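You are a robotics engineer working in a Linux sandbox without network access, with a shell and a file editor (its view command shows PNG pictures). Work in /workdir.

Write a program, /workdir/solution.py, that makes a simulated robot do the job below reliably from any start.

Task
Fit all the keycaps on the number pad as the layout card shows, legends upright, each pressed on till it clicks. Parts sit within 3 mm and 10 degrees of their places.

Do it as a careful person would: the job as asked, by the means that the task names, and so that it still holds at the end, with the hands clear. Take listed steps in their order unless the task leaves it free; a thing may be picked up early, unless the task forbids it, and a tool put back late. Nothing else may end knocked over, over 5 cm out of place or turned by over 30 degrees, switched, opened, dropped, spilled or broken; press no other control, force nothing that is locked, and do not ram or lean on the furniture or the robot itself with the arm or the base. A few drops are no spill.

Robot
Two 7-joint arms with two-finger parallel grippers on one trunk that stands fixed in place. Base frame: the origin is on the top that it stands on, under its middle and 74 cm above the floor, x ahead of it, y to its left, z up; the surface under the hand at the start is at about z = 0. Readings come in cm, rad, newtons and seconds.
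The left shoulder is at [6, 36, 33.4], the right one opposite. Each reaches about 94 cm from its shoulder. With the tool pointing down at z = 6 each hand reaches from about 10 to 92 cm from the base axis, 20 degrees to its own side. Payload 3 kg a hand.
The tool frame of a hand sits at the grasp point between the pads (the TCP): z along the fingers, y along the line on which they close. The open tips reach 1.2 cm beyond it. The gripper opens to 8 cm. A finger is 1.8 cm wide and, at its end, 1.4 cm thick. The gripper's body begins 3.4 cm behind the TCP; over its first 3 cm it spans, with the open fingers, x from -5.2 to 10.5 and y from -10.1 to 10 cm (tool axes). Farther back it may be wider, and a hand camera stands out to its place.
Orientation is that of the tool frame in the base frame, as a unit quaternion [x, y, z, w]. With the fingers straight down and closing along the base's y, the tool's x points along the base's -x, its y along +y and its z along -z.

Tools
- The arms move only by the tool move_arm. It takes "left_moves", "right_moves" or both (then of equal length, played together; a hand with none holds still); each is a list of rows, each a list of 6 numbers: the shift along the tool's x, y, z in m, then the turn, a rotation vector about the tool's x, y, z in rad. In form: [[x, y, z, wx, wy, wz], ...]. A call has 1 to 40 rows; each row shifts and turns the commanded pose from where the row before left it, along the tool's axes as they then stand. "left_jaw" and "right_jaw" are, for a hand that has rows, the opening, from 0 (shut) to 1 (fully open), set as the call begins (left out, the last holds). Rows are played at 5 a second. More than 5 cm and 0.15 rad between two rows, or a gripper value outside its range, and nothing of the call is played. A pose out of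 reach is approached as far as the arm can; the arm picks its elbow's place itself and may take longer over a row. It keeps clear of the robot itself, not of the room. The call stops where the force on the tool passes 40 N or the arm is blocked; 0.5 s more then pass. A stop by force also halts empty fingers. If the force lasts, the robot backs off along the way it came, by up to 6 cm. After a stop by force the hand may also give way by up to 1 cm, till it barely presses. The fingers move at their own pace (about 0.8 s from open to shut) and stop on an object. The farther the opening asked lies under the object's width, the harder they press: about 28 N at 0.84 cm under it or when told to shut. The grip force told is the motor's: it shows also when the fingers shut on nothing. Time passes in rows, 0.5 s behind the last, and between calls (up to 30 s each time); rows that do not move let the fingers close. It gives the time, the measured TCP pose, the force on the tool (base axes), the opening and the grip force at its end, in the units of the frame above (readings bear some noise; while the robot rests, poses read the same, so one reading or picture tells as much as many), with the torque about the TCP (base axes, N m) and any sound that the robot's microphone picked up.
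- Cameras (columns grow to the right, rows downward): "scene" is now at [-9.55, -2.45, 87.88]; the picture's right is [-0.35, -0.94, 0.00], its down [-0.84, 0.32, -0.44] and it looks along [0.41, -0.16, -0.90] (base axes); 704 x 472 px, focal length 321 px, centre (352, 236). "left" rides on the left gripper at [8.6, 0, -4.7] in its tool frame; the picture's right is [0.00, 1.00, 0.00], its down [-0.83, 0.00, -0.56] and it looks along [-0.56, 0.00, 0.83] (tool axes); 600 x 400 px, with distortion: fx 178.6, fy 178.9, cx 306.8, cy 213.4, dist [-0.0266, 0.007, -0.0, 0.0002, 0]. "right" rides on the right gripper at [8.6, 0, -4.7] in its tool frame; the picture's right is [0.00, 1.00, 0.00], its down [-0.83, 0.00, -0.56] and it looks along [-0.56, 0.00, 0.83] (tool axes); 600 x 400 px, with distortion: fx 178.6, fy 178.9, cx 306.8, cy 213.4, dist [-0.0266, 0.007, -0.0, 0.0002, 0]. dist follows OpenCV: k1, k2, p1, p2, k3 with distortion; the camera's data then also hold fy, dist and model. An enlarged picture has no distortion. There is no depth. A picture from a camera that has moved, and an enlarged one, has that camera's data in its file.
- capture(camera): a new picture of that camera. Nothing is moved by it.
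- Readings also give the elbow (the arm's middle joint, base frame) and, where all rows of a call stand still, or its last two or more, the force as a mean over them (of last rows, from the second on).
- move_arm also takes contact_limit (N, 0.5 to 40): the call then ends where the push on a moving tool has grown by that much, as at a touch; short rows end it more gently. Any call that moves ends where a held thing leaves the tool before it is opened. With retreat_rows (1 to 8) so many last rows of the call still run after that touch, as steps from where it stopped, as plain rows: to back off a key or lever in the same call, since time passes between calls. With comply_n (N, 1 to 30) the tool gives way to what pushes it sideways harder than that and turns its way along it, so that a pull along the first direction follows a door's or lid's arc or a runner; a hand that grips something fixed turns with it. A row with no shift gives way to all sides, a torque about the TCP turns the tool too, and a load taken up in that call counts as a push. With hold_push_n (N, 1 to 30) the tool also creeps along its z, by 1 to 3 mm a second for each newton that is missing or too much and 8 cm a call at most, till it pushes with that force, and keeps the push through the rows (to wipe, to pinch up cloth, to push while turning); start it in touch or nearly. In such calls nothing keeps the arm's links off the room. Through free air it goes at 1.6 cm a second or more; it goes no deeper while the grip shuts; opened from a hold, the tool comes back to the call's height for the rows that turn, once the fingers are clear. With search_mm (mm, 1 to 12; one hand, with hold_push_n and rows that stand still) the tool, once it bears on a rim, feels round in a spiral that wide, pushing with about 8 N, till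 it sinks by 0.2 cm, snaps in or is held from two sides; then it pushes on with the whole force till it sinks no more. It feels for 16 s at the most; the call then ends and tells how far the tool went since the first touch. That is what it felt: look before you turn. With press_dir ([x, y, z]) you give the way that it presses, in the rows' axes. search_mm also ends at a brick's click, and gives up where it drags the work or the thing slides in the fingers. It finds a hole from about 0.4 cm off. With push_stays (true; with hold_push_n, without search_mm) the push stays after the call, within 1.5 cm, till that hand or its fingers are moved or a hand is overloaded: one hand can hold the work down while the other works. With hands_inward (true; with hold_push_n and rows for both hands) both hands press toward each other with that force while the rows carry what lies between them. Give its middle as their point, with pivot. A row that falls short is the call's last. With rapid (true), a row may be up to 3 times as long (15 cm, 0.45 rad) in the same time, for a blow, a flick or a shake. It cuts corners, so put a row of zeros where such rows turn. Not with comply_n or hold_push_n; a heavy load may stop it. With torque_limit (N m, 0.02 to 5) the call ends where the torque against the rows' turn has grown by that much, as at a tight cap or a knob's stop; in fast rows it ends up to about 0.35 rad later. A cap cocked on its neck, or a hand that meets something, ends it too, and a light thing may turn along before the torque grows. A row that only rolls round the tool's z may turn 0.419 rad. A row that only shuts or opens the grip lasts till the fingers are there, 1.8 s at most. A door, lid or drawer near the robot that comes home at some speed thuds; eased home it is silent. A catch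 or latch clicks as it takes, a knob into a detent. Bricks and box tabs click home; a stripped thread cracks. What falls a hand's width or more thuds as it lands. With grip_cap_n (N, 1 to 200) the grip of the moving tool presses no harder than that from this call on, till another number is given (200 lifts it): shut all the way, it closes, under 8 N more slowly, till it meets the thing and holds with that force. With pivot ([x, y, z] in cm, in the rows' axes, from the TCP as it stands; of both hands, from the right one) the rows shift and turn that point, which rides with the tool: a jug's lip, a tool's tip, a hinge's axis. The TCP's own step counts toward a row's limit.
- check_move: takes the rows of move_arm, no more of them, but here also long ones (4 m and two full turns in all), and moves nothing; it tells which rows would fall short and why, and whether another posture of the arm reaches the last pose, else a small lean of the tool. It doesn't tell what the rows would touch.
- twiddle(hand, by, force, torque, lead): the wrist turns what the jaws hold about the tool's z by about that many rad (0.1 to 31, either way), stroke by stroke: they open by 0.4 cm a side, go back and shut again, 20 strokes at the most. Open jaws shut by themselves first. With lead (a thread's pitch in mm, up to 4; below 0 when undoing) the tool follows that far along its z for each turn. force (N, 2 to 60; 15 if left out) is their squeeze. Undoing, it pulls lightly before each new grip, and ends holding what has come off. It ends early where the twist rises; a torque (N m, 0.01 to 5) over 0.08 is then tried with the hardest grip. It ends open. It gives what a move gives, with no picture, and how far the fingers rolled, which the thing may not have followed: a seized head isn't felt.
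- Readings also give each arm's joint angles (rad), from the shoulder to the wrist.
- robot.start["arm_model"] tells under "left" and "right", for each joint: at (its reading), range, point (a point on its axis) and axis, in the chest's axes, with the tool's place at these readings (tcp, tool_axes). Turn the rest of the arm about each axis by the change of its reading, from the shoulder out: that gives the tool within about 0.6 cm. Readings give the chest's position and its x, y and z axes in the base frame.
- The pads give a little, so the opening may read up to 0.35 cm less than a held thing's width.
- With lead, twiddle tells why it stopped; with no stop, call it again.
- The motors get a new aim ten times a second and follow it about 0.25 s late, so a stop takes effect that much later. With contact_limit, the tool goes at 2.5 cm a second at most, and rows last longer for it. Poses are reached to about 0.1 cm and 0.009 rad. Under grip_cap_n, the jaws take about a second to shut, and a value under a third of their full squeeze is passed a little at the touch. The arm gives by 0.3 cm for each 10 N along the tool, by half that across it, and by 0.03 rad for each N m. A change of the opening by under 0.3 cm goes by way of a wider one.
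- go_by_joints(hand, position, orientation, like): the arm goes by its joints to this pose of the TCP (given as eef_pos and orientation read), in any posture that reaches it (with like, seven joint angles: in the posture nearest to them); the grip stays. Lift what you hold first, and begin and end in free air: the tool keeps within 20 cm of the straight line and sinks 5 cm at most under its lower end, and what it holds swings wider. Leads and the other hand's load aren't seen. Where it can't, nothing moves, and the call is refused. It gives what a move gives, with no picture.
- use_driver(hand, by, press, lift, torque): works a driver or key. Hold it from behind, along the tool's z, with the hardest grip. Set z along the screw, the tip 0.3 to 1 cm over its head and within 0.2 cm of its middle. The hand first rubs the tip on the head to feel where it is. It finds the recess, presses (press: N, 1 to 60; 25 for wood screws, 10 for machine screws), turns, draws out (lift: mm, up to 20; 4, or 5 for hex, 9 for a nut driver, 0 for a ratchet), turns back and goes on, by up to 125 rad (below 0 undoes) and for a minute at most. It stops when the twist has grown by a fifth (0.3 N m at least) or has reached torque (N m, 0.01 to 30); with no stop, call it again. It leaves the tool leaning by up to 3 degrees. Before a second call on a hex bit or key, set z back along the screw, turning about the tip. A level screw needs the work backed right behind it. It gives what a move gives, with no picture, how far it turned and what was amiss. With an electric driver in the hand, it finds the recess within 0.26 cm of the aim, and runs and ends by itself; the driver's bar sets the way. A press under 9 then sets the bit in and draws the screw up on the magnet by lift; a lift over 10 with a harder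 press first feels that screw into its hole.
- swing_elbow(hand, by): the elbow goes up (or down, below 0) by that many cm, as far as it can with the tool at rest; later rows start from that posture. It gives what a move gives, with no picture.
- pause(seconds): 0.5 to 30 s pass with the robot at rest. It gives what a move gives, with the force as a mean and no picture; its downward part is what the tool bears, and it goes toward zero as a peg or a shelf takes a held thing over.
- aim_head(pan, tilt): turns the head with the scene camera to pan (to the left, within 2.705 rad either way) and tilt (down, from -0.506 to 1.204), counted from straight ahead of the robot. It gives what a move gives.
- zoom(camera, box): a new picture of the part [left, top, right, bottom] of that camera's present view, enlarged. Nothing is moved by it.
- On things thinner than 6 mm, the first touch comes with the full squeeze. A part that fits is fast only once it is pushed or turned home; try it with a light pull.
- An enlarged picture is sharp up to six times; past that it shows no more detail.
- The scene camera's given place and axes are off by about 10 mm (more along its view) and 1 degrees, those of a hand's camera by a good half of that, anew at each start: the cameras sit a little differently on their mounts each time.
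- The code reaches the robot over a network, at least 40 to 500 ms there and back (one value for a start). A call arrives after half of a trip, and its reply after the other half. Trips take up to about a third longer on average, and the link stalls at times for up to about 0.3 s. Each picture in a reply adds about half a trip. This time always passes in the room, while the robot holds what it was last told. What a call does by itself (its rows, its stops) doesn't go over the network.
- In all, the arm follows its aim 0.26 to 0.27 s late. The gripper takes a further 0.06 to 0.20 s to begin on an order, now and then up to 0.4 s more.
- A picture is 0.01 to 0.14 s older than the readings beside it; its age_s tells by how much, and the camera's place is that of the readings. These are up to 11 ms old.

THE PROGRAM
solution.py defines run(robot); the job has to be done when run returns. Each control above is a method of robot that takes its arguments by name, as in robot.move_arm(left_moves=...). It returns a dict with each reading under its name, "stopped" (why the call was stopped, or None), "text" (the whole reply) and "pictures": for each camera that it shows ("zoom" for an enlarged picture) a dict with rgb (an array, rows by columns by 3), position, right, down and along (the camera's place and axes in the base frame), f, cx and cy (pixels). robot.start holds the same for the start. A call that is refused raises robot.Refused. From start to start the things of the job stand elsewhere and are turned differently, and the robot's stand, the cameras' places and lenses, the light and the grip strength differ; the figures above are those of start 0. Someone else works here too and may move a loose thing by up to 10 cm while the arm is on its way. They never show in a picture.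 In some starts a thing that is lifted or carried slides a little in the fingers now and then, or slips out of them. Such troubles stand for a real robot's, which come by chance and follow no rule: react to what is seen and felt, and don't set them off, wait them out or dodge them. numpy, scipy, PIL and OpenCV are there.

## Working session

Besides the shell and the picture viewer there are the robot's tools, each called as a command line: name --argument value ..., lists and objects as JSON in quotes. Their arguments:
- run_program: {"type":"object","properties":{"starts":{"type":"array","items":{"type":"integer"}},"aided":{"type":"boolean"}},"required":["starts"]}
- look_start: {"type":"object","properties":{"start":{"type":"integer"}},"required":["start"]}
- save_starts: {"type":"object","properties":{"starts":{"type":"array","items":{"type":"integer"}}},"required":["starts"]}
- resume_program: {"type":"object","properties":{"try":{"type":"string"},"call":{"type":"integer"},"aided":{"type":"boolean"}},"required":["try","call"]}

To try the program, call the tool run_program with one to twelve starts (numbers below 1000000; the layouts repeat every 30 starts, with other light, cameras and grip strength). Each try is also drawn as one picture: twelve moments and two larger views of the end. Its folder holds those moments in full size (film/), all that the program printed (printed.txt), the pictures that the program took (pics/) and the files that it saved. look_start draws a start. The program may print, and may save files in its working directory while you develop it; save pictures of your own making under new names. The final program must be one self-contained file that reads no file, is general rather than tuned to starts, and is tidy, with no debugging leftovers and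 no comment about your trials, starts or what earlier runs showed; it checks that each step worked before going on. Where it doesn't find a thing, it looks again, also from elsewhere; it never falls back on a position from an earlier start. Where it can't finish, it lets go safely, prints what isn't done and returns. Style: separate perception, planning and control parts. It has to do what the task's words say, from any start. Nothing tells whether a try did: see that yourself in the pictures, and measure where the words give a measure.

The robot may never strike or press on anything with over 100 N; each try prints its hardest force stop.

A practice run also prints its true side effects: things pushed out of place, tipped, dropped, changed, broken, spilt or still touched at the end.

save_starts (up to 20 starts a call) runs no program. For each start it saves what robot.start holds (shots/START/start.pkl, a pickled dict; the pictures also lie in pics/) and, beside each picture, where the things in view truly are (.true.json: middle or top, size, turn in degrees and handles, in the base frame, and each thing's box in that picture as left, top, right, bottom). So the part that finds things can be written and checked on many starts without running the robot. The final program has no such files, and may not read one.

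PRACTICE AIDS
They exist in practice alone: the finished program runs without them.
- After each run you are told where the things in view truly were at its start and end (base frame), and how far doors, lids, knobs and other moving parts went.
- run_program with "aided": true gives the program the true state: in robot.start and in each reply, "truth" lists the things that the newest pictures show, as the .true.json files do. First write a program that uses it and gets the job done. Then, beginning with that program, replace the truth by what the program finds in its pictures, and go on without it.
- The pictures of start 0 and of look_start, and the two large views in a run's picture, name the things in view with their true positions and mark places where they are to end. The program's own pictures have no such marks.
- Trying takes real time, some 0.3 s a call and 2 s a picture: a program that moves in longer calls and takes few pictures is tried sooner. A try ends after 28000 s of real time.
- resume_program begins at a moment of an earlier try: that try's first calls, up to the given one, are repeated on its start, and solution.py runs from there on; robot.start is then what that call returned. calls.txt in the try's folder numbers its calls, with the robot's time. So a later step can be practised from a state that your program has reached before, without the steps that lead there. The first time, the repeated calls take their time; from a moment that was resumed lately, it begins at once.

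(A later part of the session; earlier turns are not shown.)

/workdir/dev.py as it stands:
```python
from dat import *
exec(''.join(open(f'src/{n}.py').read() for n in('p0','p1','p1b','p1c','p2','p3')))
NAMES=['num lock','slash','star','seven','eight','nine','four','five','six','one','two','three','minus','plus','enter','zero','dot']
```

```bash
cd /workdir && sed -n 330,700p src/p3.py; cat src/devtail.py
```

```text
                pad = find_pad([view], self.colours(self.seated), round_about(self.pad, radius - 4))
                if pad is not None:
                    pad, seen = track_pad(view, pad, self.seated, self.legends, arm.in_the_way())
                if pad is not None:
                    self.pad = pad
                    return seen
        raise Setback('the pad was not found')

    def arm_over(self, point, height):
        """Bring a hand's camera over a point; gives that arm."""
        for arm in sorted(self.arms, key=lambda arm: arm.parked):
            poses = overhead_poses(self.bench, arm.side, point, height, arm.pose)
            if poses and arm.parked:
                self.enter(arm)
            if self.go_to_any(arm, poses):
                return arm
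        raise Setback('neither arm gets over the place')

    def scan(self, point):
        """Look an area over for spots where a missing cap may lie."""
        arm, bench = self.arm_over(point, 24), self.bench
        known = [self.pad.points, arm.in_the_way()] + [cap.points for cap in bench.caps.values()]
        spots = odd_spots(arm.look(point, 15), set(self.colours(self.missing).values()), known)
        self.spots += sorted(filter(bench.open_ground, spots), key=lambda spot: np.linalg.norm(spot - point))[:4]
        if np.linalg.norm(self.pad.place([0, 0], 0) - point) < 20:
            self.spots.append(self.pad.place([0, 0], STEM_LEVEL))

    def inspect(self, point):
        """Find the missing caps that lie at a spot, from above and then from one side after the other."""
        reach = 7 if self.bench.over('pad', point) else 2
        arm = self.arm_over(point, 16)
        views = [arm.look(point, reach + 2)]
        upright = [self.on_floor(cap) for cap in find_caps(views, self.legends, self.missing).values()
                   if self.bench.height(cap.points).max() < 1.5]
        self.measured.update({cap.key: cap for cap in upright})
        if upright:
            return
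        for bearing in range(0, 360, 90):
            eyes = [spin(bearing + aside).apply([7.5, 0, 15]) for aside in (0, 30, -30)]
            if self.go_to_any(arm, looking_poses(self.bench, arm.side, point, eyes, arm.pose)[:4]):
                views.append(arm.look(point, reach + 2))
        while len(views) > 1 and self.missing:
            stray = self.recognise(views, point, reach)
            if stray is None:
                return
            self.measured[stray.key] = stray

    def recognise(self, views, point, reach):
        """The missing cap that fits the views best, if any does; of like caps, that with the nearest stem."""
        bench, kinds, finds = self.bench, {}, []
        for key in self.missing:
            kinds.setdefault((self.legends[key].colour, *cap_size(key)), []).append(key)
        for (colour, *_), keys in kinds.items():
            cap, misfit = find_stray(views, keys[0], colour, bench.places_round(point, reach), bench.free)
            if misfit < STRAY_MISFIT:
                key = min(keys, key=lambda key: np.linalg.norm(self.pad.cap(key).middle - cap.middle))
                finds.append((misfit, replace(cap, key=key)))
        return min(finds, key=lambda find: find[0])[1] if finds else None

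    def on_floor(self, cap):
        """An upright cap fitted anew, at the level of what it stands on."""
        return fit_cap(replace(cap, position=np.r_[cap.position[:2], self.bench.floor(cap.position)]))[0]

    def sight(self, arm, cap):
        """The exact pose of an upright cap, from close above it."""
        key = cap.key
        found = find_caps([arm.look(cap.middle, 3.5 + cap_size(key).sum() / 2)], self.legends, [key]).get(key)
        if found is None:
            self.forget(key)
            self.areas.insert(0, cap.position)
            raise Setback('the cap is not where it was seen')
        found = self.on_floor(found)
        if key in self.glimpsed:
            self.scene_map.learn(self.glimpsed.pop(key).position, found.position)
        self.measured[key] = found
        if np.linalg.norm(found.position - cap.position) > 2 or abs(wrap(found.yaw - cap.yaw)) > 10:
            raise Setback('the cap has been moved')
        return found

    # ---- handling a cap --------------------------------------------------------------

    def pick(self, arm, cap, grip, way):
        """Go to the cap, grip it and lift it."""
        self.attempts[cap.key] += 1
        arm.travel(way, opening=grip.opening)
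        if cap.sighting:
            cap = self.sight(arm, cap)
        take = grip.pose(arm.side, cap)
        if self.bench.shortfall(take, grip.opening, cap.key) > 0.15:
            raise Setback('there is no room for the fingers')
        point = parts_at(take, grip.part)
        above = cap.points[:, 2].max() + 0.7 - point[2]
        arm.travel([raised(take, above)], 1.0)
        arm.settle(grip.part, point + [0, 0, above], 0.12, 0.3, 3)
        self.forget(cap.key)
        self.spots.insert(0, cap.middle)
        self.pressed.discard(cap.key)
        if arm.lower(arm.at(grip.part)[2] - point[2], 5, 0.2) and arm.at(grip.part)[2] > point[2] + 0.15:
            raise Setback('a finger met something')
        arm.settle(grip.part, point, 0.15, 0.05, 4)
        arm.set_fingers(0)
        if not grip.holds(arm.opening):
            arm.set_fingers(grip.opening)
            raise Setback('the fingers did not close on the cap as planned')
        self.spots.pop(0)
        arm.held = in_hand(cap, arm.position, arm.turn)
        arm.travel([carrying_pose(arm.pose, arm.held)], 1.0)

    def release(self, arm):
        """Open the fingers a little, and draw them up clear of the cap."""
        arm.set_fingers(arm.opening + 0.8)
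        self.spots.insert(0, arm.cap.middle)
        arm.held = None
        arm.move([raised(arm.pose, 0.7)], 0.2)
        arm.travel([drawn_back(raised(arm.pose, 2), 0)], 1.5)

    def put_down(self, arm):
        """Set the held cap on a free spot."""
        for pose in laying_poses(self.bench, arm.side, arm.held, arm.opening, arm.pose)[:12]:
            way = self.find_route(arm, carrying_pose(pose, arm.held), [pose])
            if way:
                arm.travel(way, 3.0)
                arm.travel([raised(pose, 1.0)], 1.0)
                arm.lower(arm.position[2] - pose[2] + 0.05, 3)
                self.release(arm)
                return
        raise Setback('there is no place to put the cap down')

    def over_stem(self, arm, grip, level):
        """The hand's pose that holds the cap over its stem, with its base at a level."""
        cap = self.pad.cap(arm.held.key, level)
        return for_arm(arm.side, pose_at(cap.position, cap.yaw + grip.twist, grip.pitch, arm.held.position))

    def hover(self, arm, grip):
        """Bring the held cap over its stem, and make sure of the hold, the pad and the stem."""
        key = arm.held.key
        for _ in range(4):
            if not self.go_to_any(arm, [hover_pose(self.over_stem(arm, grip, RESTING_LEVEL), key)], step=3):
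                raise Setback('there is no way to the pad')
            if arm.opening < grip.width - 0.12:
                raise Setback('the cap has slid in the fingers')
            stem = self.pad.place(KEY_XY[key], STEM_LEVEL)
            pad, seen = track_pad(arm.look(stem, 5), self.pad, self.seated, self.legends, arm.in_the_way())
            if pad is None:
                self.look_over_pad(arm)
                continue
            self.pad = pad
            if key not in seen and self.missing:
                self.spots.append(stem)
                raise Setback('the stem is covered')
            if np.linalg.norm(pad.place(KEY_XY[key], STEM_LEVEL) - stem) < 0.4:
                return
        raise Setback('the pad does not lie still')

    def lay_on_stem(self, arm, grip):
        base, above = arm.held.position, self.pad.cap(arm.held.key, SEATED_TOP + 0.25).position
        # The fingertips may push the seated neighbours down, but not to the end of their travel.
        level = max(RESTING_LEVEL - 0.02, PRESSED_TOP + 0.11 + arm.at(base)[2] - arm.at(PINCH)[2])
        arm.move([self.over_stem(arm, grip, above[2])], 0.7)
        for tries_left in (2, 1, 0):
            arm.settle(base, above, 0.05, 0.2, 6)
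            if arm.lower(arm.at(base)[2] - level, 4) and arm.at(base)[2] > level + 0.2:
                self.spots.append(above)
                raise Setback('something lies in the way on the pad')
            if arm.settle(base, np.r_[above[:2], level], 0.07, 0.1, 3) or not tries_left:
                break
            above[2] = level + 0.5
            arm.move([raised(arm.pose, 0.5)], 0.3)
        self.release(arm)

    def press(self, arm, key):
        """From above a cap that lies on its stem, press it home with the shut fingers."""
        cap = self.pad.cap(key, RESTING_LEVEL)
        if not shows_cap(arm.look(cap.middle, 3.5), cap, self.legends[key]):
            raise Setback('the cap does not lie right on its stem')
        start = cap.place([0, 0, CAP_HEIGHT + 0.4])
        arm.set_fingers(0)
        arm.move([pose_at(start, arm.pose[3], PITCH, PRESS)], 1.0)
        arm.settle(PRESS, start, 0.12, 0.2, 3)
        arm.clicked = False
        for force in (5, 7, 9):
            arm.lower(arm.at(PRESS)[2] - PRESSED_TOP + 0.35, force, 0.06)
            level = arm.at(PRESS)[2]
            if arm.clicked or level > PRESSED_TOP + 0.27:
                break
        arm.move([raised(arm.pose, 0.8)], 0.2)
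        arm.travel([drawn_back(raised(arm.pose, 1.5), 0)], 1.5)
        if not arm.clicked and level > PRESSED_TOP + 0.06:
            raise Setback('the cap did not go home')
        self.seated.add(key)
        self.spots.pop(0)

    def let_go(self, arm):
        """Get rid of a held cap: on a free spot, or else gently on what lies below."""
        with suppress(Setback):
            arm.move([carrying_pose(arm.pose, arm.held)], 1.0, still=4)
            if arm.opening > EMPTY:
                self.put_down(arm)
        if arm.held and arm.opening > EMPTY:
            arm.lower(arm.cap.points[:, 2].min(), 3, 0.3)
        if arm.held:
            self.areas.insert(0, arm.cap.position * [1, 1, 0])
            arm.held = None
            arm.set_fingers(arm.opening + 0.8)

    # ---- the steps; each gives whether the arm had a way to do it --------------------

    def seat(self, arm, cap, grip):
        take, put = grip.pose(arm.side, cap), grip.pose(arm.side, self.pad.cap(cap.key))
        above = raised(take, CLEAR_LEVEL)
        onward = next(routes(self.bench, above, hover_pose(put, cap.key)), None)
        way = onward and self.find_route(arm, drawn_back(take, SIGHTING), [take, above, *onward, raised(put, -0.5)])
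        if way:
            self.pick(arm, cap, grip, way)
            self.hover(arm, grip)
            self.lay_on_stem(arm, grip)
            self.press(arm, cap.key)
        return bool(way)

    def fetch(self, arm, cap, grip):
        take = grip.pose(arm.side, cap)
        way = self.find_route(arm, drawn_back(take, SIGHTING), [take, lifted(take, CLEAR_LEVEL)])
        if way:
            self.pick(arm, cap, grip, way)
            self.put_down(arm)
            self.enter(arm)
        return bool(way)

    def finish(self, arm, cap, pose):
        if not self.go_to_any(arm, [pose], opening=2.2):
            return False
        self.pressed.add(cap.key)
        self.forget(cap.key)
        self.spots.insert(0, cap.middle)
        self.press(arm, cap.key)
        return True

    # ---- the order of work -----------------------------------------------------------

    def options(self):
        """What can be done next, the most pressing first: (step, arm, cap, its argument, the hand's pose)."""
        bench = self.bench
        caps = [cap for key, cap in bench.caps.items() if self.attempts[key] < ATTEMPTS]
        on_pad = [cap for cap in caps if bench.height(cap.points, cap.key).max() > 1.5 and not cap.sighting]
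        resting = [cap for cap in on_pad if cap.key not in self.pressed
                   and np.linalg.norm(cap.middle - self.pad.cap(cap.key, RESTING_LEVEL).middle) < 0.35]

        def ranked(step, caps, ways):
            options = [(cost + 2.5 * arm.parked, step, arm, cap, way) for cap in caps for arm in self.arms
                       for cost, way in ways(bench, arm.side, cap)]
            return [option[1:] for option in cheapest_first(options)]

        yield from ranked(self.finish, resting, pressing_poses)
        for cap in on_pad:
            yield from ranked(self.fetch, [cap], fetching_grips)
        yield from ranked(self.seat, [cap for cap in caps if cap.sighting], seating_grips)
        for cap in sorted(caps, key=lambda cap: np.linalg.norm(cap.middle - CENTRE)):
            if cap.key in self.measured:
                yield from ranked(self.fetch, [cap], fetching_grips)

    def untried(self, arm, cap, pose):
        return not any(side == arm.side and (abs(pose - other) < share * np.array([1, 1, 0.3, 7, 3])).all()
                       for side, other, share in self.tried[cap.key])

    def step(self):
        """Do the next thing; gives whether there was any."""
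        if not self.missing:
            self.areas, self.spots = [], []
        if self.spots or self.areas:
            self.inspect(self.spots.pop(0)) if self.spots else self.scan(self.areas.pop(0))
            return True
        for step, arm, cap, way in self.options():
            pose = way.pose(arm.side, cap) if isinstance(way, Grip) else way
            if self.untried(arm, cap, pose):
                if arm.parked:
                    self.enter(arm)
                    return True
                self.tried[cap.key].append((arm.side, pose, 1.0))
                if step(arm, cap, way):
                    return True
                self.tried[cap.key][-1] = arm.side, pose, 0.15
        for key in list(self.glimpsed)[:1]:
            self.spots.append(self.bench.caps[key].middle)
            self.forget(key)
        return bool(self.spots)

    def recover(self):
        """After a setback: empty the working hand, and bring its arm into a fresh posture."""
        for arm in self.arms:
            if not arm.parked:
                with suppress(Setback):
                    if arm.held:
                        self.let_go(arm)
                    arm.rise(8, 1.0)
                    self.enter(arm)

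    def take_stock(self):
        """Find everything anew."""
        self.survey(0)
        self.look_over_pad(self.arm_over(self.pad.place([0, 0], STEM_LEVEL), 16))
        self.spots.append(self.pad.place([0, 0], STEM_LEVEL))

    def work(self):
        """Go on step by step, as long as there is anything to do."""
        setbacks = 0
        for _ in range(400):
            done = len(self.seated)
            try:
                if setbacks >= PATIENCE:
                    setbacks = 0
                    self.take_stock()
                if not self.step():
                    return
            except Setback:
                setbacks += 1
                self.recover()
            if len(self.seated) > done:
                setbacks = 0

    def prepare(self):
        for arm in self.arms:
            arm.rise(38)
        for arm in sorted(self.arms, key=lambda arm: -arm.position[1] * OUTWARD[arm.side]):
            arm.swing(STATIONS[1:])
            arm.parked = True
        self.read_card()
        for pan in (0, 0.2, -0.2):
            with suppress(Setback):
                seen = self.survey(pan).place([0, 0], 0)
                for arm in self.arms:
                    self.calibrate(arm)
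                if np.linalg.norm(seen - self.pad.place([0, 0], 0)) < 4:
                    self.scene_map.learn(seen, self.pad.place([0, 0], 0))
                    return
        raise Setback('the hand cameras could not be set against the pad')

    def do(self):
        self.prepare()
        self.work()
        for _ in range(3):
            if len(self.seated) < len(KEYS):
                with suppress(Setback):
                    self.take_stock()
                self.tried, self.attempts = {key: [] for key in KEYS}, dict.fromkeys(KEYS, 0)
                self.work()
        self.seated &= set(self.look_over_pad(self.arm_over(self.pad.place([0, 0], STEM_LEVEL), 16)))

    def clear_away(self):
        for arm in self.arms:
            with suppress(Setback):
                if arm.held:
                    self.let_go(arm)
                arm.rise(38)


def run(robot):
    job = Job(robot)
    try:
        job.do()
    except Setback as setback:
        print(f'Stopped because {setback}.')
    job.clear_away()
    left = [f'row {GRID[key][1] + 1}, column {GRID[key][0] + 1}' for key in KEYS if key not in job.seated]
    print('Not done: the caps in ' + '; '.join(left) if left else 'All the caps are fitted.')

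# ---- development harness
import time as _time, pickle as _pickle, traceback as _tb, builtins as _b
NAMES=['num lock','slash','star','seven','eight','nine','four','five','six','one','two','three','minus','plus','enter','zero','dot']
_LOG=open('log.txt','w'); _TR={}; _ST={'n':0,'t':0,'pic':0,'chk':0}; _EV=[]
np.set_printoptions(legacy='1.25'); _T0=_time.time()
def print(*a): _b.print(f"[{_ST['n']} p{_ST['pic']} {_ST['t']:.0f}s]",*a,file=_LOG,flush=True)
def _ev(s): _EV.append(s); print('!!',s)
class _Proxy:
    def __init__(s,r): s._r=r; s.start=r.start; s.Refused=r.Refused; s._f=open('replies.txt','w')
    def __getattr__(s,n):
        def f(**k):
            if _time.time()-_T0>3000: raise TimeoutError('dev time cap')
            if n=='go_by_joints' and _ST.get('L',{}).get(k['hand']+'_eef_pos',[0,0,40])[2]<25: _ev('low swing '+str(_ST['L'][k['hand']+'_eef_pos']))
            try: L=getattr(s._r,n)(**k)
            except s._r.Refused as e: _ev(f'REFUSED {n} {str(e)[:150]}'); raise
            _ST['n']+=1; _ST['t']=L.get('t',_ST['t']); _ST['L']=L if 'left_eef_pos' in L else _ST.get('L',{})
            for t in L.get('truth',[]) if L.get('pictures') else []: _TR[t['name']]=t
            for p in L.get('pictures',{}).values():
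                _ST['pic']+=1; q=dict(p); q['rgb']=cv2.imencode('.png',p['rgb'])[1]; q['n']=_ST['n']; q['truth']=L.get('truth')
                _pickle.dump(q,open(f"v{_ST['pic']:03d}.pkl",'wb'))
            s._f.write(f"--- {_ST['n']} {n} {({a:(b if 'moves' not in a else len(b)) for a,b in k.items()})}\n{L['text'][:900]}\n"); s._f.flush()
            if L.get('stopped') and 'as was asked' not in L['stopped']: _ev('STOP '+L['stopped'][:90])
            if 'heard' in L['text'] and 'snap' not in L['text']: _ev('HEARD '+str([l for l in L['text'].splitlines() if 'heard' in l]))
            return L
        return f
def _truth(k): return _TR.get(NAMES[k]+' keycap')
def _wrap(owner,name,after=None,before=None):
    o=getattr(owner,name) if owner else globals()[name]
    def f(*a,**k):
        if before: before(*a)
        r=o(*a,**k)
        if after: after(r,*a)
        return r
    f.__name__=name
    if owner: setattr(owner,name,f)
    else: globals()[name]=f
def _r(x,n=2): return np.round(np.asarray(x,float),n).tolist()
def _err(c):
    t=_truth(c.key); return t and ('err',_r(c.middle-t['centre']),round(wrap(c.yaw-t['yaw']),1),'tilt',t.get('tilt'))
def _tilt(c): return round(np.degrees(np.arccos(np.clip(c.turn.apply([0,0,1])[2],-1,1))))
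def _sb(s,m): Exception.__init__(s,m); _ev('setback: '+m[:100])
Setback.__init__=_sb
for _n in('seat','fetch','finish'):
    _wrap(Job,_n,lambda r,*a:r or print('  refused'),lambda j,arm,c,g,_n=_n:print(_n,arm.side,NAMES[c.key],_r(c.middle,1),round(c.yaw),'tilt',_tilt(c),(g.twist,g.pitch,round(g.width,2),round(g.level,2),_r(g.part[:2])) if isinstance(g,Grip) else _r(g)))
_wrap(Job,'sight',lambda c,*a:print('  sight',_r(c.position),round(c.yaw,1),_err(c)))
_wrap(Job,'pick',lambda r,j,arm,*a:print('  held',_r(arm.held.position),'opening',arm.opening))
_wrap(Job,'release',None,lambda j,arm:print('  release',_r(arm.cap.position),'tilt',_tilt(arm.cap),'off',_r(arm.cap.position-j.pad.cap(arm.held.key).position),'opening',arm.opening))
_wrap(Job,'scan',lambda r,j,p:print('  spots',_r(j.spots,1)),lambda j,p:print('scan',_r(p,1),[NAMES[k] for k in j.missing]))
_wrap(Job,'inspect',lambda r,j,p:print('  still missing',[NAMES[k] for k in j.missing]),lambda j,p:print('inspect',_r(p,1),[NAMES[k] for k in j.missing]))
_wrap(Job,'survey',lambda r,j,p:print('survey',r,len(j.glimpsed),'trays',len(j.trays),'boards',len(j.boards),'tents',_r(j.tents,1),'areas',_r(j.areas,1)))
_wrap(Job,'look_over_pad',lambda r,j,a:print('  pad',j.pad,len(r)))
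_wrap(Job,'enter',None,lambda j,a:print('  enter',a.side))
_wrap(None,'calibrate',lambda r,s,p:print('calibrated',len(s),_r(r[0],3),round(r[2],4),r[1]))
_wrap(None,'track_pad',lambda r,v,p,*a:print('  track',r[0] and _r([r[0].x-p.x,r[0].y-p.y,r[0].yaw-p.yaw]),len(r[1])))
def _shown(r,v,c,l):
    s,p=read_legend(v,c,l,margin=12); print('  shows',r,round(s,2),_r(p-c.position),_err(c))
_wrap(None,'shows_cap',_shown)
def _low(r,arm,by,force,*a): print('    lower',force,r,'pinch',_r(arm.at(PINCH)[2]),'F',_ST['L'].get(arm.side+'_wrist_force'),'click' if 'snap' in _ST['L']['text'] else '')
_wrap(Arm,'lower',_low)
def _stray(r,views,key,colour,places,free):
    c,m=r; print('  stray',NAMES[key],len(views),len(places),round(m,3),c and (_r(c.middle),'tilt',_tilt(c),_err(c)))
_wrap(None,'find_stray',_stray)
def _dump(j,views,point,reach):
    _pickle.dump(dict(pic=_ST['pic'],n=len(views),point=point,reach=reach,err=[np.r_[a.camera_error] for a in j.arms if not a.parked][0],missing=j.missing,seated=j.seated,pad=(j.pad.x,j.pad.y,j.pad.yaw),trays=[(t.x,t.y,t.yaw) for t in j.trays],caps={k:(c.position,c.turn.as_quat()) for k,c in j.bench.caps.items()},truth=dict(_TR)),open(f"rec{_ST['pic']:03d}.pkl",'wb'))
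_wrap(Job,'recognise',None,_dump)
_wrap(Job,'read_card',lambda r,j:_pickle.dump([(l.colour,l.face) for l in j.legends],open('legends.pkl','wb')))
_run=run
def run(robot):
    t0=_time.time()
    try: _run(_Proxy(robot))
    except Exception: print(_tb.format_exc()); _b.print(_tb.format_exc()[-600:])
    print('real',round(_time.time()-t0)); _b.print(len(_EV),'events;',''.join(open('log.txt').readlines()[-2:])[-300:])
```

```bash
cd /workdir && cat rf.py; cat lay.py; cat v15.py; cat v23.py; cat src/x3.py src/x4.py src/x5.py
```

```text
import sys,re
d='runs/'+sys.argv[1]; name=sys.argv[2]
T={int(x.split()[0]):x for x in open(d+'/replies.txt').read().split('--- ')[1:]}
L=open(d+'/log.txt').read().splitlines()
for i,l in enumerate(L):
    if '] fetch' in l and name in l:
        a=int(l[1:].split()[0]); b=int(L[i+1][1:].split()[0])
        m=re.search(r'fetch (\w).*?\] (-?\d+) tilt \d+ \((\d+), (-?\d+), [\d.]+, (-?[\d.]+), \[(.*?)\]',l)
        h=(int(m[2])+int(m[3])+180)%360-180
        out=[re.sub(r"the arm would meet|right hand|left hand|these rows would fall short|and 0.0 rad|short by|the robot's",'',' '.join(T[n].splitlines()[1:]))[:110] for n in range(a+1,b+1) if 'check_move' in T[n].splitlines()[0]]
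        if out: print(a,m[1],'h',h,'p',m[4],'lev',m[5],m[6],'|',len(out),out[-1])
import json,glob,numpy as np
def things(s):
    T={}
    for f in sorted(glob.glob(f'shots/{s}/pics/*.true.json')):
        for t in json.load(open(f))['things']: T.setdefault(t['name'],t)
    return T
if __name__=='__main__':
  for s in range(30):
    T=things(s); caps={k.replace(' keycap',''):v for k,v in T.items() if 'keycap' in k}
    card=[v for k,v in T.items() if 'layout' in k]
    pad=T['number pad']; out=f"{s} n={len(caps)} pad {pad['centre'][:2]} {pad['yaw']}"
    if card:
        c=card[0]; a=np.radians(c['yaw']); ex=np.array([np.cos(a),np.sin(a)]); ey=np.array([-ex[1],ex[0]])
        d=[]
        for k,v in caps.items():
            q=np.array(v['centre'][:2])-c['centre'][:2]; u,w=q@ex,q@ey
            d.append((round(np.hypot(max(0,abs(u)-21),max(0,abs(w)-9.65)),1),round(u),k))
        out+=f" card {sorted(d)[:3]}"
    P=np.array([v['centre'][:2] for v in caps.values()])
    D=np.linalg.norm(P[:,None]-P[None],axis=2)+np.eye(len(P))*99
    a=np.radians(pad['yaw']); ex=np.array([np.cos(a),np.sin(a)]); ey=np.array([-ex[1],ex[0]]); q=P-pad['centre'][:2]
    dp=np.hypot(np.maximum(0,abs(q@ex)-4.5),np.maximum(0,abs(q@ey)-5.85))
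    out+=f" nn {D.min():.1f} pad {dp.min():.1f} mast {P[np.argmin(np.linalg.norm(P,axis=1))]} base {np.linalg.norm(np.c_[P[:,0]-6,abs(P[:,1])-36],axis=1).min():.1f}"
    print(out.replace('np.float64',''))
from dev import *
from pv import pic
import time,lay
for s in (5,9,14,17,324,327,303,321,313,320):
    T0=lay.things(s%30); p=T0['number pad']; pad=Pad(*p['centre'][:2],p['yaw'])
    caps={k:Cap(k,np.array(T0[n+' keycap']['centre'])-[0,0,.6],spin(T0[n+' keycap']['yaw']),(1,1)) for k,n in enumerate(NAMES) if n+' keycap' in T0}
    tents,trays,boards=[],[],[]
    if s<30:
        vs=[View(pic(f'026_start{s}',i)) for i in range(1,20)]; i=max(i for i,v in enumerate(vs) if v.f<400 and v.position[2]>70); wide=vs[i]
        L=[Legend(*l) for l in pickle.load(open(f'runs/026_start{s}/legends.pkl','rb'))]
        seen=find_caps(vs[i+1:i+13],L,set(KEYS)); M=SceneMap()
        for k in seen:
            if k in caps: M.learn(seen[k].position,caps[k].position)
        tents=[M(f) for f in find_tents(wide)]; trays,boards=find_flat_things(wide,pad)
        trays=[Frame(*M([t.x,t.y]),t.yaw) for t in trays]; boards=[(Frame(*M([t.x,t.y]),t.yaw),sd) for t,sd in boards]
        print(s,len(seen),'seen')
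    B=Bench(tents,trays,boards,pad,set(),caps)
    for k,c in caps.items():
        if not any(cheapest_first(seating_grips(B,sd,c)) for sd in SHOULDERS):
            t=time.time(); o=cheapest_first([(cost,sd,g) for sd in SHOULDERS for cost,g in fetching_grips(B,sd,c)])
            print(s,NAMES[k],c.middle[:2],len(o),round(time.time()-t,1),[(round(float(cost),1),sd[0],round(wrap(c.yaw+g.twist)),g.twist%90,g.pitch,int(g.part[1]),round(float(g.level),2),round(float(B.room(g.pose(sd,c))/3),2)) for cost,sd,g in o[:3]])
from dev import *
import lay
for s in range(30):
    for t in lay.things(s).values():
        if 'keycap' in t['name']:
            d=np.linalg.norm(POSTS-t['centre'][:2],axis=1)
            if d[:2].min()<13.5 or d[2]<8.5: print(s,t['name'],t['centre'],t['yaw'],d.round(1))
# model reach: post at origin, cap at (d,0)
def need(h,p,s,inset=.2):
    R=attitude(h,p); part=low_corner(p,inset)+[0,s,0]
    G=R.apply(GUARDED-part)[:,:2]
    return max(max(-g[0]+np.sqrt(max(r*r-g[1]**2,0)),0) for g,r in zip(G,GUARDS[0]))
for p in (40,48,52,55):
    for s in (0,1,2,3):
        print(p,s,' '.join(f"{min(need(h,p,s),need(h,p,-s)):5.1f}" for h in range(0,91,10)))
import re
def _run(robot):
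    job=Job(robot); L,R=job.arms
    for arm in job.arms: arm.rise(38)
    for arm in sorted(job.arms, key=lambda arm: -arm.position[1] * OUTWARD[arm.side]):
        arm.swing(STATIONS[1:]); arm.parked=True
    out=[]
    for arm in (L,R):
        job.enter(arm); arm.set_fingers(2.9)
        for b in ((-5,-55,-100) if arm is L else (-20,-80)):
            u=spin(b).apply([1,0,0]); B=np.r_[SHOULDERS['left'][:2],0.74]
            for pitch in ((40,48,55) if arm is L else (48,55,-28,-14,15)):
                line=[]
                for th in (-60,-45,-30,-15,0,15,30,45,60):
                    yaw=b+th+(180 if pitch<0 else 0); part=[-.9*np.sign(pitch),0,1.2]
                    ds=np.arange(16.0 if abs(pitch)>20 else 20,7.9,-0.2 if abs(pitch)>20 else -.3)[:32]
                    ps=[for_arm(arm.side,pose_at(B+d*u,yaw,pitch,part)) for d in ds]
                    for p in ps: p[3]=ps[0][3]
                    pre=[raised(for_arm(arm.side,pose_at(B+17*u+[6,0,0],yaw,pitch,part)),6)]; pre[0][3]=ps[0][3]
                    rows=[r for r,_,_ in arm.rows(pre+ps,25,50)]; n0=len(rows)-len(ps)
                    try: t=robot.check_move(**{arm.side+'_moves':rows})['text']
                    except robot.Refused as e: t='row 0 refused'
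                    m=re.search(r'row (\d+)',t) if 'short' in t or 'refused' in t else None
                    k=int(m.group(1))-1-n0 if m else len(ps)
                    why='' if 'body' in t or not m else '?'
                    line.append((f'{ds[k-1]:.1f}' if k>0 else 'x')+why)
                    out.append((arm.side,b,pitch,th,k,ps[k-1] if k>0 else None,t))
                print(arm.side,b,pitch,' '.join(line))
    _pickle.dump(out,open('guard.pkl','wb'))
def _run(robot):
    job=Job(robot); L,R=job.arms
    for arm in job.arms: arm.rise(38)
    for arm in sorted(job.arms, key=lambda arm: -arm.position[1] * OUTWARD[arm.side]):
        arm.swing(STATIONS[1:]); arm.parked=True
    job.scene()
    def true(k):
        t=_truth(k); return Cap(k,np.array(t['centre'])-[0,0,.6],spin(t['yaw'])),t.get('tilt')
    def upd(arm): robot.capture(camera=arm.side)
    ks=[k for k in KEYS if _truth(k)]
    P={k:true(k)[0].position for k in ks}
    def lonely(k): return min(np.linalg.norm(P[k]-P[j]) for j in ks if j!=k)
    arm=R; job.enter(arm)
    sq=min([k for k in ks if not cap_size(k).any() and P[k][2]<.2 and lonely(k)>4],key=lambda k:np.linalg.norm(P[k]-[20,-8,0]))
    lg=min([k for k in ks if cap_size(k).any()],key=lambda k:np.linalg.norm(P[k]-[28,-5,0]))
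    print(NAMES[sq],P[sq],NAMES[lg],P[lg])
    def trial(k,pitch,px,level,askew=0,lengthwise=False,cap_n=8):
        cap,tilt=true(k)
        if tilt and tilt>10: print('tilted',tilt); return
        tw=[t for t in(0,90,180,270) if not cap_size(k).any() or (cap_size(k)[0 if t%180 else 1]>0)==lengthwise]
        tw=min(tw,key=lambda t:abs(wrap(cap.yaw+t+askew-60)))+askew
        w=np.ptp(cap.points@spin(cap.yaw+tw).apply([0,1,0]))
        g=Grip(tw,pitch,w,np.array([px,0,1.2]),level,3); take=g.pose(arm.side,cap); pt=parts_at(take,g.part)
        try:
            arm.travel([raised(take,5)],opening=g.opening); arm.travel([raised(take,1.5)],1.0); arm.settle(g.part,pt+[0,0,1.5],.1,.3,3)
            arm.lower(arm.at(g.part)[2]-pt[2],5,.2); arm.settle(g.part,pt,.15,.05,4)
            s=arm.move([],opening=0,still=3,grip_cap_n=cap_n); o=arm.opening; F=_ST['L'][arm.side+'_wrist_force']; G=_ST['L'][arm.side+'_gripper_force']
            base=arm.pose.copy()
            s2=arm.move([raised(base,.6)],.2,still=1); o2=arm.opening
            s3=arm.move([raised(base,4),raised(base,4)+[0,3,0,0,0],raised(base,4)],1.5,still=2); o3=arm.opening
            upd(arm); c2,t2=true(k)
            print(NAMES[k],'pitch',pitch,'px',px,'lev',level,'askew',askew,'len',lengthwise,'cap',cap_n,'| open',o,o2,o3,'F',F,G,'| moved',_r(c2.position-cap.position-[0,0,4],1),'tilt',t2,[x and x[:30] for x in(s,s2,s3)])
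            arm.travel([raised(base,.5)],1.0); arm.lower(.5,3); arm.set_fingers(g.opening); arm.travel([raised(base,5)],1.5)
        except Setback as e:
            arm.set_fingers(g.opening); arm.rise(7)
        upd(arm)
    def drag(k,pitch,off,force,ang):
        cap,tilt=true(k)
        if tilt and tilt>10: print('tilted',tilt); return
        yaw=60; d=spin(yaw+ang).apply([1,0,0]); part=np.array([-.9,-4.7,1.2])
        pt=cap.position+[0,0,CAP_HEIGHT]+off*d; p=for_arm(arm.side,pose_at(pt,yaw,pitch,part))
        try:
            arm.travel([raised(p,5)],opening=8); arm.travel([raised(p,.6)],1.0); arm.settle(part,pt+[0,0,.6],.1,.2,3)
            arm.lower(.9,2,.08); z=arm.at(part)[2]; F0=_ST['L'][arm.side+'_wrist_force']; a=arm.at(part)
            s=arm.move([arm.pose+np.r_[3*d,0,0]],.25,hold_push_n=force,press_dir=arm.turn.inv().apply([0,0,-1]).round(3).tolist()); F=_ST['L'][arm.side+'_wrist_force']; b=arm.at(part)
            arm.resume(); arm.rise(7,1.0); upd(arm); c2,t2=true(k)
            print('drag',NAMES[k],pitch,off,force,ang,'z',round(z,2),F0,F,'finger',_r(b-a),'cap',_r(c2.position-cap.position),round(wrap(c2.yaw-cap.yaw)),t2,s)
        except Setback as e: arm.rise(7)
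    for a in ((0,0,-.2),(15,-.19,-.2),(15,-.7,-.15),(15,-.7,.17),(-14,.7,-.15),(-14,.7,.17),(25,-.7,-.15),(0,0,.17),(15,-.7,-.15,30),(15,-.7,-.15,45),(25,-.7,-.15,15),(0,0,-.2,0,False,5)):
        trial(sq,*a)
    for a in ((15,-.7,-.15,0,True),(15,-.7,.17,0,True),(-14,.7,-.15,0,True),(15,-.7,-.15,0,False),(15,-.7,-.15,15,True),(25,-.7,-.15,15,False),(0,0,-.2,0,True)):
        trial(lg,*a)
    for a in ((42,0,2,45),(42,0,3,225),(42,.3,2,-45),(42,.3,2,135),(42,.4,3,0),(42,0,1.5,180)):
        drag(sq,*a)
    for a in ((42,0,2,45),(42,.3,2,225)):
        drag(lg,*a)

def _do(self):
    self.prepare()
    hard=lambda c: np.linalg.norm(POSTS[:2]-c.middle[:2],axis=1).min()<14.5
    for k,c in self.bench.caps.items():
        if not hard(c): self.attempts[k]=ATTEMPTS
    self.work()
Job.do=_do
```

```bash
cd /workdir && python3 rf.py 035_start9 three | cut -c1-220 | head -70; echo; python3 rf.py 035_start14 slash | cut -c1-220 | head -60
```

```text
191 l h -66 p 56 lev -0.03 -0.79, 0.0 | 1 every row is in reach
200 l h -66 p 53 lev -0.1 -0.78, 1.0 | 1  would fall short: row 4 (row 4:   body;  3.7 cm ; another posture of the arm reaches the last pose)
201 l h -66 p 50 lev -0.1 -0.77, 2.0 | 1 every row is in reach
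210 l h -66 p 53 lev -0.1 -0.78, 2.0 | 1  would fall short: row 4 (row 4:   body;  3.9 cm ; no clear posture reaches the last pose from here; it does w
211 l h -66 p 47 lev -0.1 -0.76, 2.0 | 1  would fall short: row 4 (row 4:   body;  4.1 cm ; no clear posture reaches the last pose from here; it does w
212 l h -81 p 53 lev -0.1 -0.78, -1.0 | 1  would fall short: row 3 (row 3:   body;  1.0 cm ; another posture of the arm reaches the last pose)
213 l h -66 p 52 lev -0.1 -0.78, 0.0 | 1  would fall short: row 3, 4 (row 3:   body;  2.9 cm ; no clear posture reaches the last pose from here; it doe
214 l h -66 p 44 lev -0.1 -0.76, 2.0 | 1  would fall short: row 3, 4 (row 3:   body;  0.7 cm ; no clear posture reaches the last pose from here; it doe
222 r h -126 p 56 lev -0.03 -0.79, 0.0 | 2  would fall short: row 3, 4, 5, 6, 7, 8 (row 3:   body;  4.8 cm and 0.401 rad; no clear posture reaches the la
224 r h -141 p 44 lev -0.1 -0.76, -2.0 | 1  would fall short: row 7, 8, 9 (row 7:   body;  7.5 cm ; no clear posture reaches the last pose from here)
225 r h -126 p 53 lev -0.1 -0.78, -1.0 | 2  would fall short: row 3, 4, 5, 6, 7, 8 (row 3:   body;  4.0 cm and 0.332 rad; no clear posture reaches the la
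227 r h -126 p 53 lev -0.1 -0.78, -2.0 | 2  would fall short: row 3, 4, 5, 6, 7, 8 (row 3:   body;  2.4 cm and 0.209 rad; no clear posture reaches the la
229 r h -126 p 54 lev -0.1 -0.78, 0.0 | 2  would fall short: row 3, 4, 5, 6, 7, 8 (row 3:   body;  3.3 cm and 0.279 rad; no clear posture reaches the la
231 r h -126 p 50 lev -0.1 -0.77, -2.0 | 2  would fall short: row 3, 4, 5, 6, 7, 8 (row 3:   body;  1.6 cm and 0.14 rad; no clear posture reaches the las
233 r h -141 p 47 lev -0.1 -0.76, -1.0 | 1  would fall short: row 7, 8, 9 (row 7:   body;  9.1 cm ; no clear posture reaches the last pose from here)
234 r h -141 p 40 lev -0.1 -0.75, -2.0 | 2  would fall short: row 4, 5, 6, 7, 8 (row 4:   body;  6.8 cm and 0.384 rad; no clear posture reaches the last 
236 r h -126 p 50 lev -0.1 -0.77, -1.0 | 2  would fall short: row 3, 4, 5, 6, 7, 8 (row 3:   body;  2.4 cm and 0.209 rad; no clear posture reaches the la
238 r h -126 p 47 lev -0.1 -0.76, -2.0 | 3  would fall short: row 3, 4, 5, 6, 7, 8 (row 3:   body;  0.8 cm and 0.07 rad; no clear posture reaches the las
241 r h -126 p 56 lev -0.03 -0.68, 0.0 | 2  would fall short: row 3, 4, 5, 6, 7, 8 (row 3:   body;  4.9 cm and 0.401 rad; no clear posture reaches the la
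243 r h -126 p 54 lev -0.1 -0.66, 0.0 | 2  would fall short: row 3, 4, 5, 6, 7, 8 (row 3:   body;  3.3 cm and 0.279 rad; no clear posture reaches the la
252 l h -66 p 47 lev -0.1 -0.76, 1.0 | 1  would fall short: row 3, 4 (row 3:   body;  2.7 cm ; no clear posture reaches the last pose from here; it doe
253 l h -66 p 52 lev -0.1 -0.65, 0.0 | 1  would fall short: row 3, 4 (row 3:   body;  2.5 cm ; no clear posture reaches the last pose from here; it doe
254 l h -141 p 44 lev -0.1 -0.76, -2.0 | 1  would fall short: row 5, 6, 7 (row 5:   body;  3.4 cm ; no clear posture reaches the last pose from here; it 
255 l h -51 p 56 lev -0.03 -0.79, 0.0 | 1  would fall short: row 3, 4 (row 3:   body;  4.7 cm ; no clear posture reaches the last pose from here; it doe
256 l h -51 p 54 lev -0.1 -0.78, 0.0 | 1  would fall short: row 3, 4 (row 3:   body;  4.8 cm ; no clear posture reaches the last pose from here)
257 l h -141 p 47 lev -0.1 -0.76, -1.0 | 1  would fall short: row 6, 7, 8 (row 6:   body;  4.0 cm ; no clear posture reaches the last pose from here)
258 l h -66 p 50 lev -0.1 -0.64, 0.0 | 1  would fall short: row 3, 4 (row 3:   body;  2.5 cm ; no clear posture reaches the last pose from here; it doe
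259 l h -51 p 53 lev -0.1 -0.78, 2.0 | 1  would fall short: row 3, 4 (row 3:   body;  3.2 cm ; no clear posture reaches the last pose from here; it doe
260 l h -51 p 53 lev -0.1 -0.78, 1.0 | 1  would fall short: row 3, 4 (row 3:   body;  4.1 cm ; no clear posture reaches the last pose from here; it doe
261 l h -51 p 56 lev -0.03 -0.68, 0.0 | 1  would fall short: row 3, 4 (row 3:   body;  4.4 cm ; no clear posture reaches the last pose from here; it doe
262 l h -51 p 54 lev -0.1 -0.66, 0.0 | 1  would fall short: row 3, 4 (row 3:   body;  4.6 cm ; no clear posture reaches the last pose from here; it doe
263 l h -51 p 52 lev -0.1 -0.65, 0.0 | 1  would fall short: row 3, 4 (row 3:   body;  4.8 cm ; no clear posture reaches the last pose from here; it doe
271 r h -126 p 52 lev -0.1 -0.65, 0.0 | 2  would fall short: row 3, 4, 5, 6, 7, 8 (row 3:   body;  3.2 cm and 0.262 rad; another posture of the arm reac

239 l h -33 p 53 lev 0.0 -0.78, -1.0 | 1  would fall short: row 3 (row 3:   body;  3.5 cm ; another posture of the arm reaches the last pose)
240 l h -18 p 53 lev 0.0 -0.78, 1.0 | 1  would fall short: row 2 (row 2:   body;  0.6 cm ; another posture of the arm reaches the last pose)
241 l h -33 p 54 lev 0.13 -0.78, 0.0 | 1  would fall short: row 2, 3 (row 2:   body;  0.6 cm ; another posture of the arm reaches the last pose)
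242 l h -33 p 52 lev -0.1 -0.78, 0.0 | 1  would fall short: row 2, 3 (row 2:   body;  1.2 cm ; another posture of the arm reaches the last pose)
243 l h -48 p 50 lev -0.1 -0.77, -2.0 | 1  would fall short: row 2, 3 (row 2:   body;  2.5 cm ; no clear posture reaches the last pose from here; it doe
244 l h -18 p 53 lev 0.0 -0.78, 2.0 | 1  would fall short: row 2 (row 2:   body;  0.6 cm ; another posture of the arm reaches the last pose)
245 l h -48 p 47 lev -0.1 -0.76, -2.0 | 1  would fall short: row 2, 3 (row 2:   body;  2.7 cm ; no clear posture reaches the last pose from here; it doe
246 l h -33 p 50 lev -0.1 -0.77, -1.0 | 1  would fall short: row 2, 3 (row 2:   body;  1.2 cm ; another posture of the arm reaches the last pose)
247 l h -48 p 53 lev 0.0 -0.78, -2.0 | 1  would fall short: row 2, 3 (row 2:   body;  2.4 cm ; no clear posture reaches the last pose from here; it doe
248 l h -33 p 54 lev 0.13 -0.66, 0.0 | 1  would fall short: row 3 (row 3:   body;  3.5 cm ; another posture of the arm reaches the last pose)
249 l h -18 p 50 lev 0.13 -0.77, -2.0 | 1  would fall short: row 2 (row 2:   body;  0.9 cm ; another posture of the arm reaches the last pose)
250 l h -33 p 52 lev -0.1 -0.65, 0.0 | 1  would fall short: row 2 (row 2:   body;  0.8 cm ; another posture of the arm reaches the last pose)
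251 l h 12 p 50 lev 0.13 -0.77, 2.0 | 1  would fall short: row 2 (row 2:   body;  0.3 cm ; another posture of the arm reaches the last pose)
252 l h -18 p 50 lev 0.13 -0.77, -1.0 | 1  would fall short: row 2 (row 2:   body;  1.2 cm ; another posture of the arm reaches the last pose)
253 l h -48 p 50 lev 0.13 -0.77, -1.0 | 1  would fall short: row 2, 3 (row 2:   body;  3.0 cm ; no clear posture reaches the last pose from here; it doe
254 l h -18 p 50 lev 0.13 -0.64, 0.0 | 1  would fall short: row 2 (row 2:   body;  1.1 cm ; another posture of the arm reaches the last pose)
255 l h -48 p 44 lev -0.1 -0.76, -2.0 | 1  would fall short: row 2, 3 (row 2:   body;  3.0 cm ; no clear posture reaches the last pose from here; it doe
256 l h -3 p 50 lev 0.13 -0.77, 2.0 | 1  would fall short: row 2 (row 2:   body;  1.1 cm ; another posture of the arm reaches the last pose)
257 l h -48 p 47 lev -0.1 -0.76, -1.0 | 1  would fall short: row 2, 3 (row 2:   body;  3.1 cm ; no clear posture reaches the last pose from here; it doe
258 l h 12 p 47 lev -0.1 -0.76, 2.0 | 1  would fall short: row 2 (row 2:   body;  1.4 cm ; another posture of the arm reaches the last pose)
259 l h -33 p 47 lev 0.14 -0.76, -2.0 | 1  would fall short: row 2 (row 2:   body;  1.3 cm ; another posture of the arm reaches the last pose)
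260 l h -3 p 50 lev 0.13 -0.77, 1.0 | 1  would fall short: row 2 (row 2:   body;  1.2 cm ; another posture of the arm reaches the last pose)
261 l h 12 p 50 lev 0.13 -0.77, 1.0 | 1  would fall short: row 2 (row 2:   body;  1.1 cm ; another posture of the arm reaches the last pose)
262 l h 27 p 50 lev 0.13 -0.77, 1.0 | 1  would fall short: row 3, 4 (row 3:   body;  2.3 cm ; no clear posture reaches the last pose from here; it doe
263 l h -33 p 50 lev -0.1 -0.64, 0.0 | 1  would fall short: row 2 (row 2:   body;  1.5 cm ; another posture of the arm reaches the last pose)
264 l h 42 p 56 lev -0.03 -0.79, 0.0 | 1  would fall short: row 3, 4 (row 3:   body;  4.5 cm ; no clear posture reaches the last pose from here; it doe
273 r h -33 p 53 lev 0.0 -0.78, -1.0 | 1 every row is in reach
283 r h -18 p 53 lev 0.0 -0.78, 1.0 | 1  would fall short: row 3 (row 3:   body;  0.6 cm ; another posture of the arm reaches the last pose)
284 r h -18 p 53 lev 0.0 -0.78, 2.0 | 1  would fall short: row 3 (row 3:   body;  0.6 cm ; another posture of the arm reaches the last pose)
285 r h -33 p 50 lev -0.1 -0.77, -1.0 | 1  would fall short: row 3 (row 3:   body;  1.2 cm ; another posture of the arm reaches the last pose)
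286 r h -33 p 54 lev 0.13 -0.66, 0.0 | 1  would fall short: row 4, 5 (row 4:   body;  0.3 cm ; another posture of the arm reaches the last pose)
287 r h 12 p 50 lev 0.13 -0.77, 2.0 | 1  would fall short: row 3 (row 3:   body;  0.4 cm ; another posture of the arm reaches the last pose)
288 r h -18 p 50 lev 0.13 -0.77, -2.0 | 1  would fall short: row 4 (row 4:   body;  1.0 cm ; another posture of the arm reaches the last pose)
289 r h -18 p 50 lev 0.13 -0.64, 0.0 | 1  would fall short: row 3 (row 3:   body;  1.1 cm ; another posture of the arm reaches the last pose)
290 r h -18 p 50 lev 0.13 -0.77, -1.0 | 1  would fall short: row 3 (row 3:   body;  1.2 cm ; another posture of the arm reaches the last pose)
291 r h -3 p 50 lev 0.13 -0.77, 2.0 | 1  would fall short: row 3 (row 3:   body;  1.0 cm ; another posture of the arm reaches the last pose)
292 r h 12 p 47 lev -0.1 -0.76, 2.0 | 1  would fall short: row 3 (row 3:   body;  1.5 cm ; another posture of the arm reaches the last pose)
293 r h -33 p 47 lev 0.14 -0.76, -2.0 | 1  would fall short: row 3 (row 3:   body;  1.2 cm ; another posture of the arm reaches the last pose)
294 r h -33 p 50 lev -0.1 -0.64, 0.0 | 1  would fall short: row 3 (row 3:   body;  1.5 cm ; another posture of the arm reaches the last pose)
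295 r h -3 p 50 lev 0.13 -0.77, 1.0 | 1  would fall short: row 3 (row 3:   body;  1.2 cm ; another posture of the arm reaches the last pose)
296 r h -3 p 50 lev 0.13 -0.64, 0.0 | 1  would fall short: row 3 (row 3:   body;  1.0 cm ; another posture of the arm reaches the last pose)
304 l h -48 p 50 lev 0.13 -0.77, 0.0 | 1  would fall short: row 3, 4 (row 3:   body;  3.2 cm ; no clear posture reaches the last pose from here; it doe
305 l h 27 p 47 lev -0.1 -0.76, 1.0 | 1  would fall short: row 3, 4 (row 3:   body;  2.2 cm ; no clear posture reaches the last pose from here; it doe
306 l h -3 p 50 lev 0.13 -0.64, 0.0 | 1  would fall short: row 3 (row 3:   body;  0.5 cm ; another posture of the arm reaches the last pose)
307 l h 27 p 53 lev -0.1 -0.78, -1.0 | 1  would fall short: row 4, 5 (row 4:   body;  2.3 cm ; no clear posture reaches the last pose from here; it doe
308 l h 27 p 50 lev 0.13 -0.77, 0.0 | 1  would fall short: row 4, 5 (row 4:   body;  2.3 cm ; no clear posture reaches the last pose from here; it doe
309 l h 42 p 56 lev -0.03 -0.68, 0.0 | 1  would fall short: row 4, 5 (row 4:   body;  3.6 cm ; no clear posture reaches the last pose from here; it doe
310 l h 42 p 54 lev -0.1 -0.66, 0.0 | 1  would fall short: row 4, 5 (row 4:   body;  3.8 cm ; no clear posture reaches the last pose from here; it doe
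311 l h 12 p 50 lev 0.13 -0.64, 0.0 | 1  would fall short: row 3 (row 3:   body;  1.1 cm ; another posture of the arm reaches the last pose)
312 l h 27 p 50 lev 0.13 -0.64, 0.0 | 1  would fall short: row 4, 5 (row 4:   body;  2.0 cm ; no clear posture reaches the last pose from here; it doe
```

```bash
cd /workdir && python3 v23.py; ls runs | tail -30; ls runs/*/guard.pkl
```

```text
3 star keycap [17.3, -31.0, 0.6] -57.0 [67.9 12.4 35.5]
5 six keycap [13.3, 26.0, 0.6] -36.0 [12.4 62.4 29.2]
9 star keycap [12.0, -25.5, 0.6] 123.0 [61.8 12.1 28.2]
9 three keycap [3.8, 24.8, 0.6] 99.0 [11.4 60.8 25.1]
13 num lock keycap [11.4, 24.4, 0.6] 36.0 [12.8 60.6 26.9]
14 slash keycap [17.3, 33.9, 0.6] -18.0 [11.5 70.8 38.1]
17 num lock keycap [17.8, 35.8, 0.6] 34.0 [11.8 72.8 40. ]
20 nine keycap [15.1, 26.8, 0.6] -106.0 [12.9 63.5 30.8]
21 plus keycap [11.3, -24.9, 0.6] -19.0 [61.1 12.3 27.3]
24 enter keycap [9.1, 25.1, 0.6] 88.0 [11.3 61.2 26.7]
27 four keycap [7.8, -24.9, 0.6] -94.0 [60.9 11.2 26.1]
40 0  14.1  14.0  13.8  13.5  13.1  13.2  15.2  17.2  18.9  20.2
40 1  14.1  13.8  13.4  12.9  12.3  12.9  14.7  16.4  18.0  19.2
40 2  13.9  13.4  12.8  12.1  11.4  12.7  14.2  15.7  17.0  18.2
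40 3  13.7  12.9  12.1  11.3  11.1  12.3  13.6  14.9  16.1  17.2
48 0  12.3  12.3  12.2  12.1  11.9  12.1  14.3  16.4  18.3  19.9
48 1  12.3  12.0  11.8  11.5  11.2  12.0  13.9  15.7  17.5  18.9
48 2  12.1  11.7  11.3  10.8  10.4  11.7  13.4  15.0  16.6  17.9
48 3  11.9  11.3  10.7  10.1  10.1  11.4  12.8  14.3  15.7  16.9
52 0  11.4  11.4  11.4  11.3  11.3  11.6  13.9  16.1  18.1  19.8
52 1  11.3  11.2  11.0  10.8  10.6  11.5  13.4  15.4  17.2  18.8
52 2  11.2  10.8  10.5  10.1   9.9  11.3  13.0  14.7  16.3  17.8
52 3  11.0  10.4   9.9   9.4   9.7  11.0  12.5  14.0  15.4  16.8
55 0  10.7  10.7  10.7  10.7  10.7  11.2  13.5  15.8  17.9  19.7
55 1  10.7  10.5  10.3  10.2  10.2  11.2  13.1  15.1  17.0  18.7
55 2  10.5  10.2   9.9   9.6   9.7  11.0  12.7  14.4  16.1  17.7
55 3  10.3   9.8   9.3   9.1   9.4  10.7  12.2  13.7  15.3  16.7
023_start0
023_start7
024_start7
025_start7
026_start0
026_start1
026_start14
026_start17
026_start5
026_start9
027_start17
028_start5
028_start9
029_start17
030_start0
030_start14
030_start17
030_start24
030_start27
030_start9
031_start9
032_start9
033_start9
034_start9
035_start14
035_start17
035_start24
035_start27
035_start5
035_start9
runs/027_start17/guard.pkl
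runs/029_start17/guard.pkl
```

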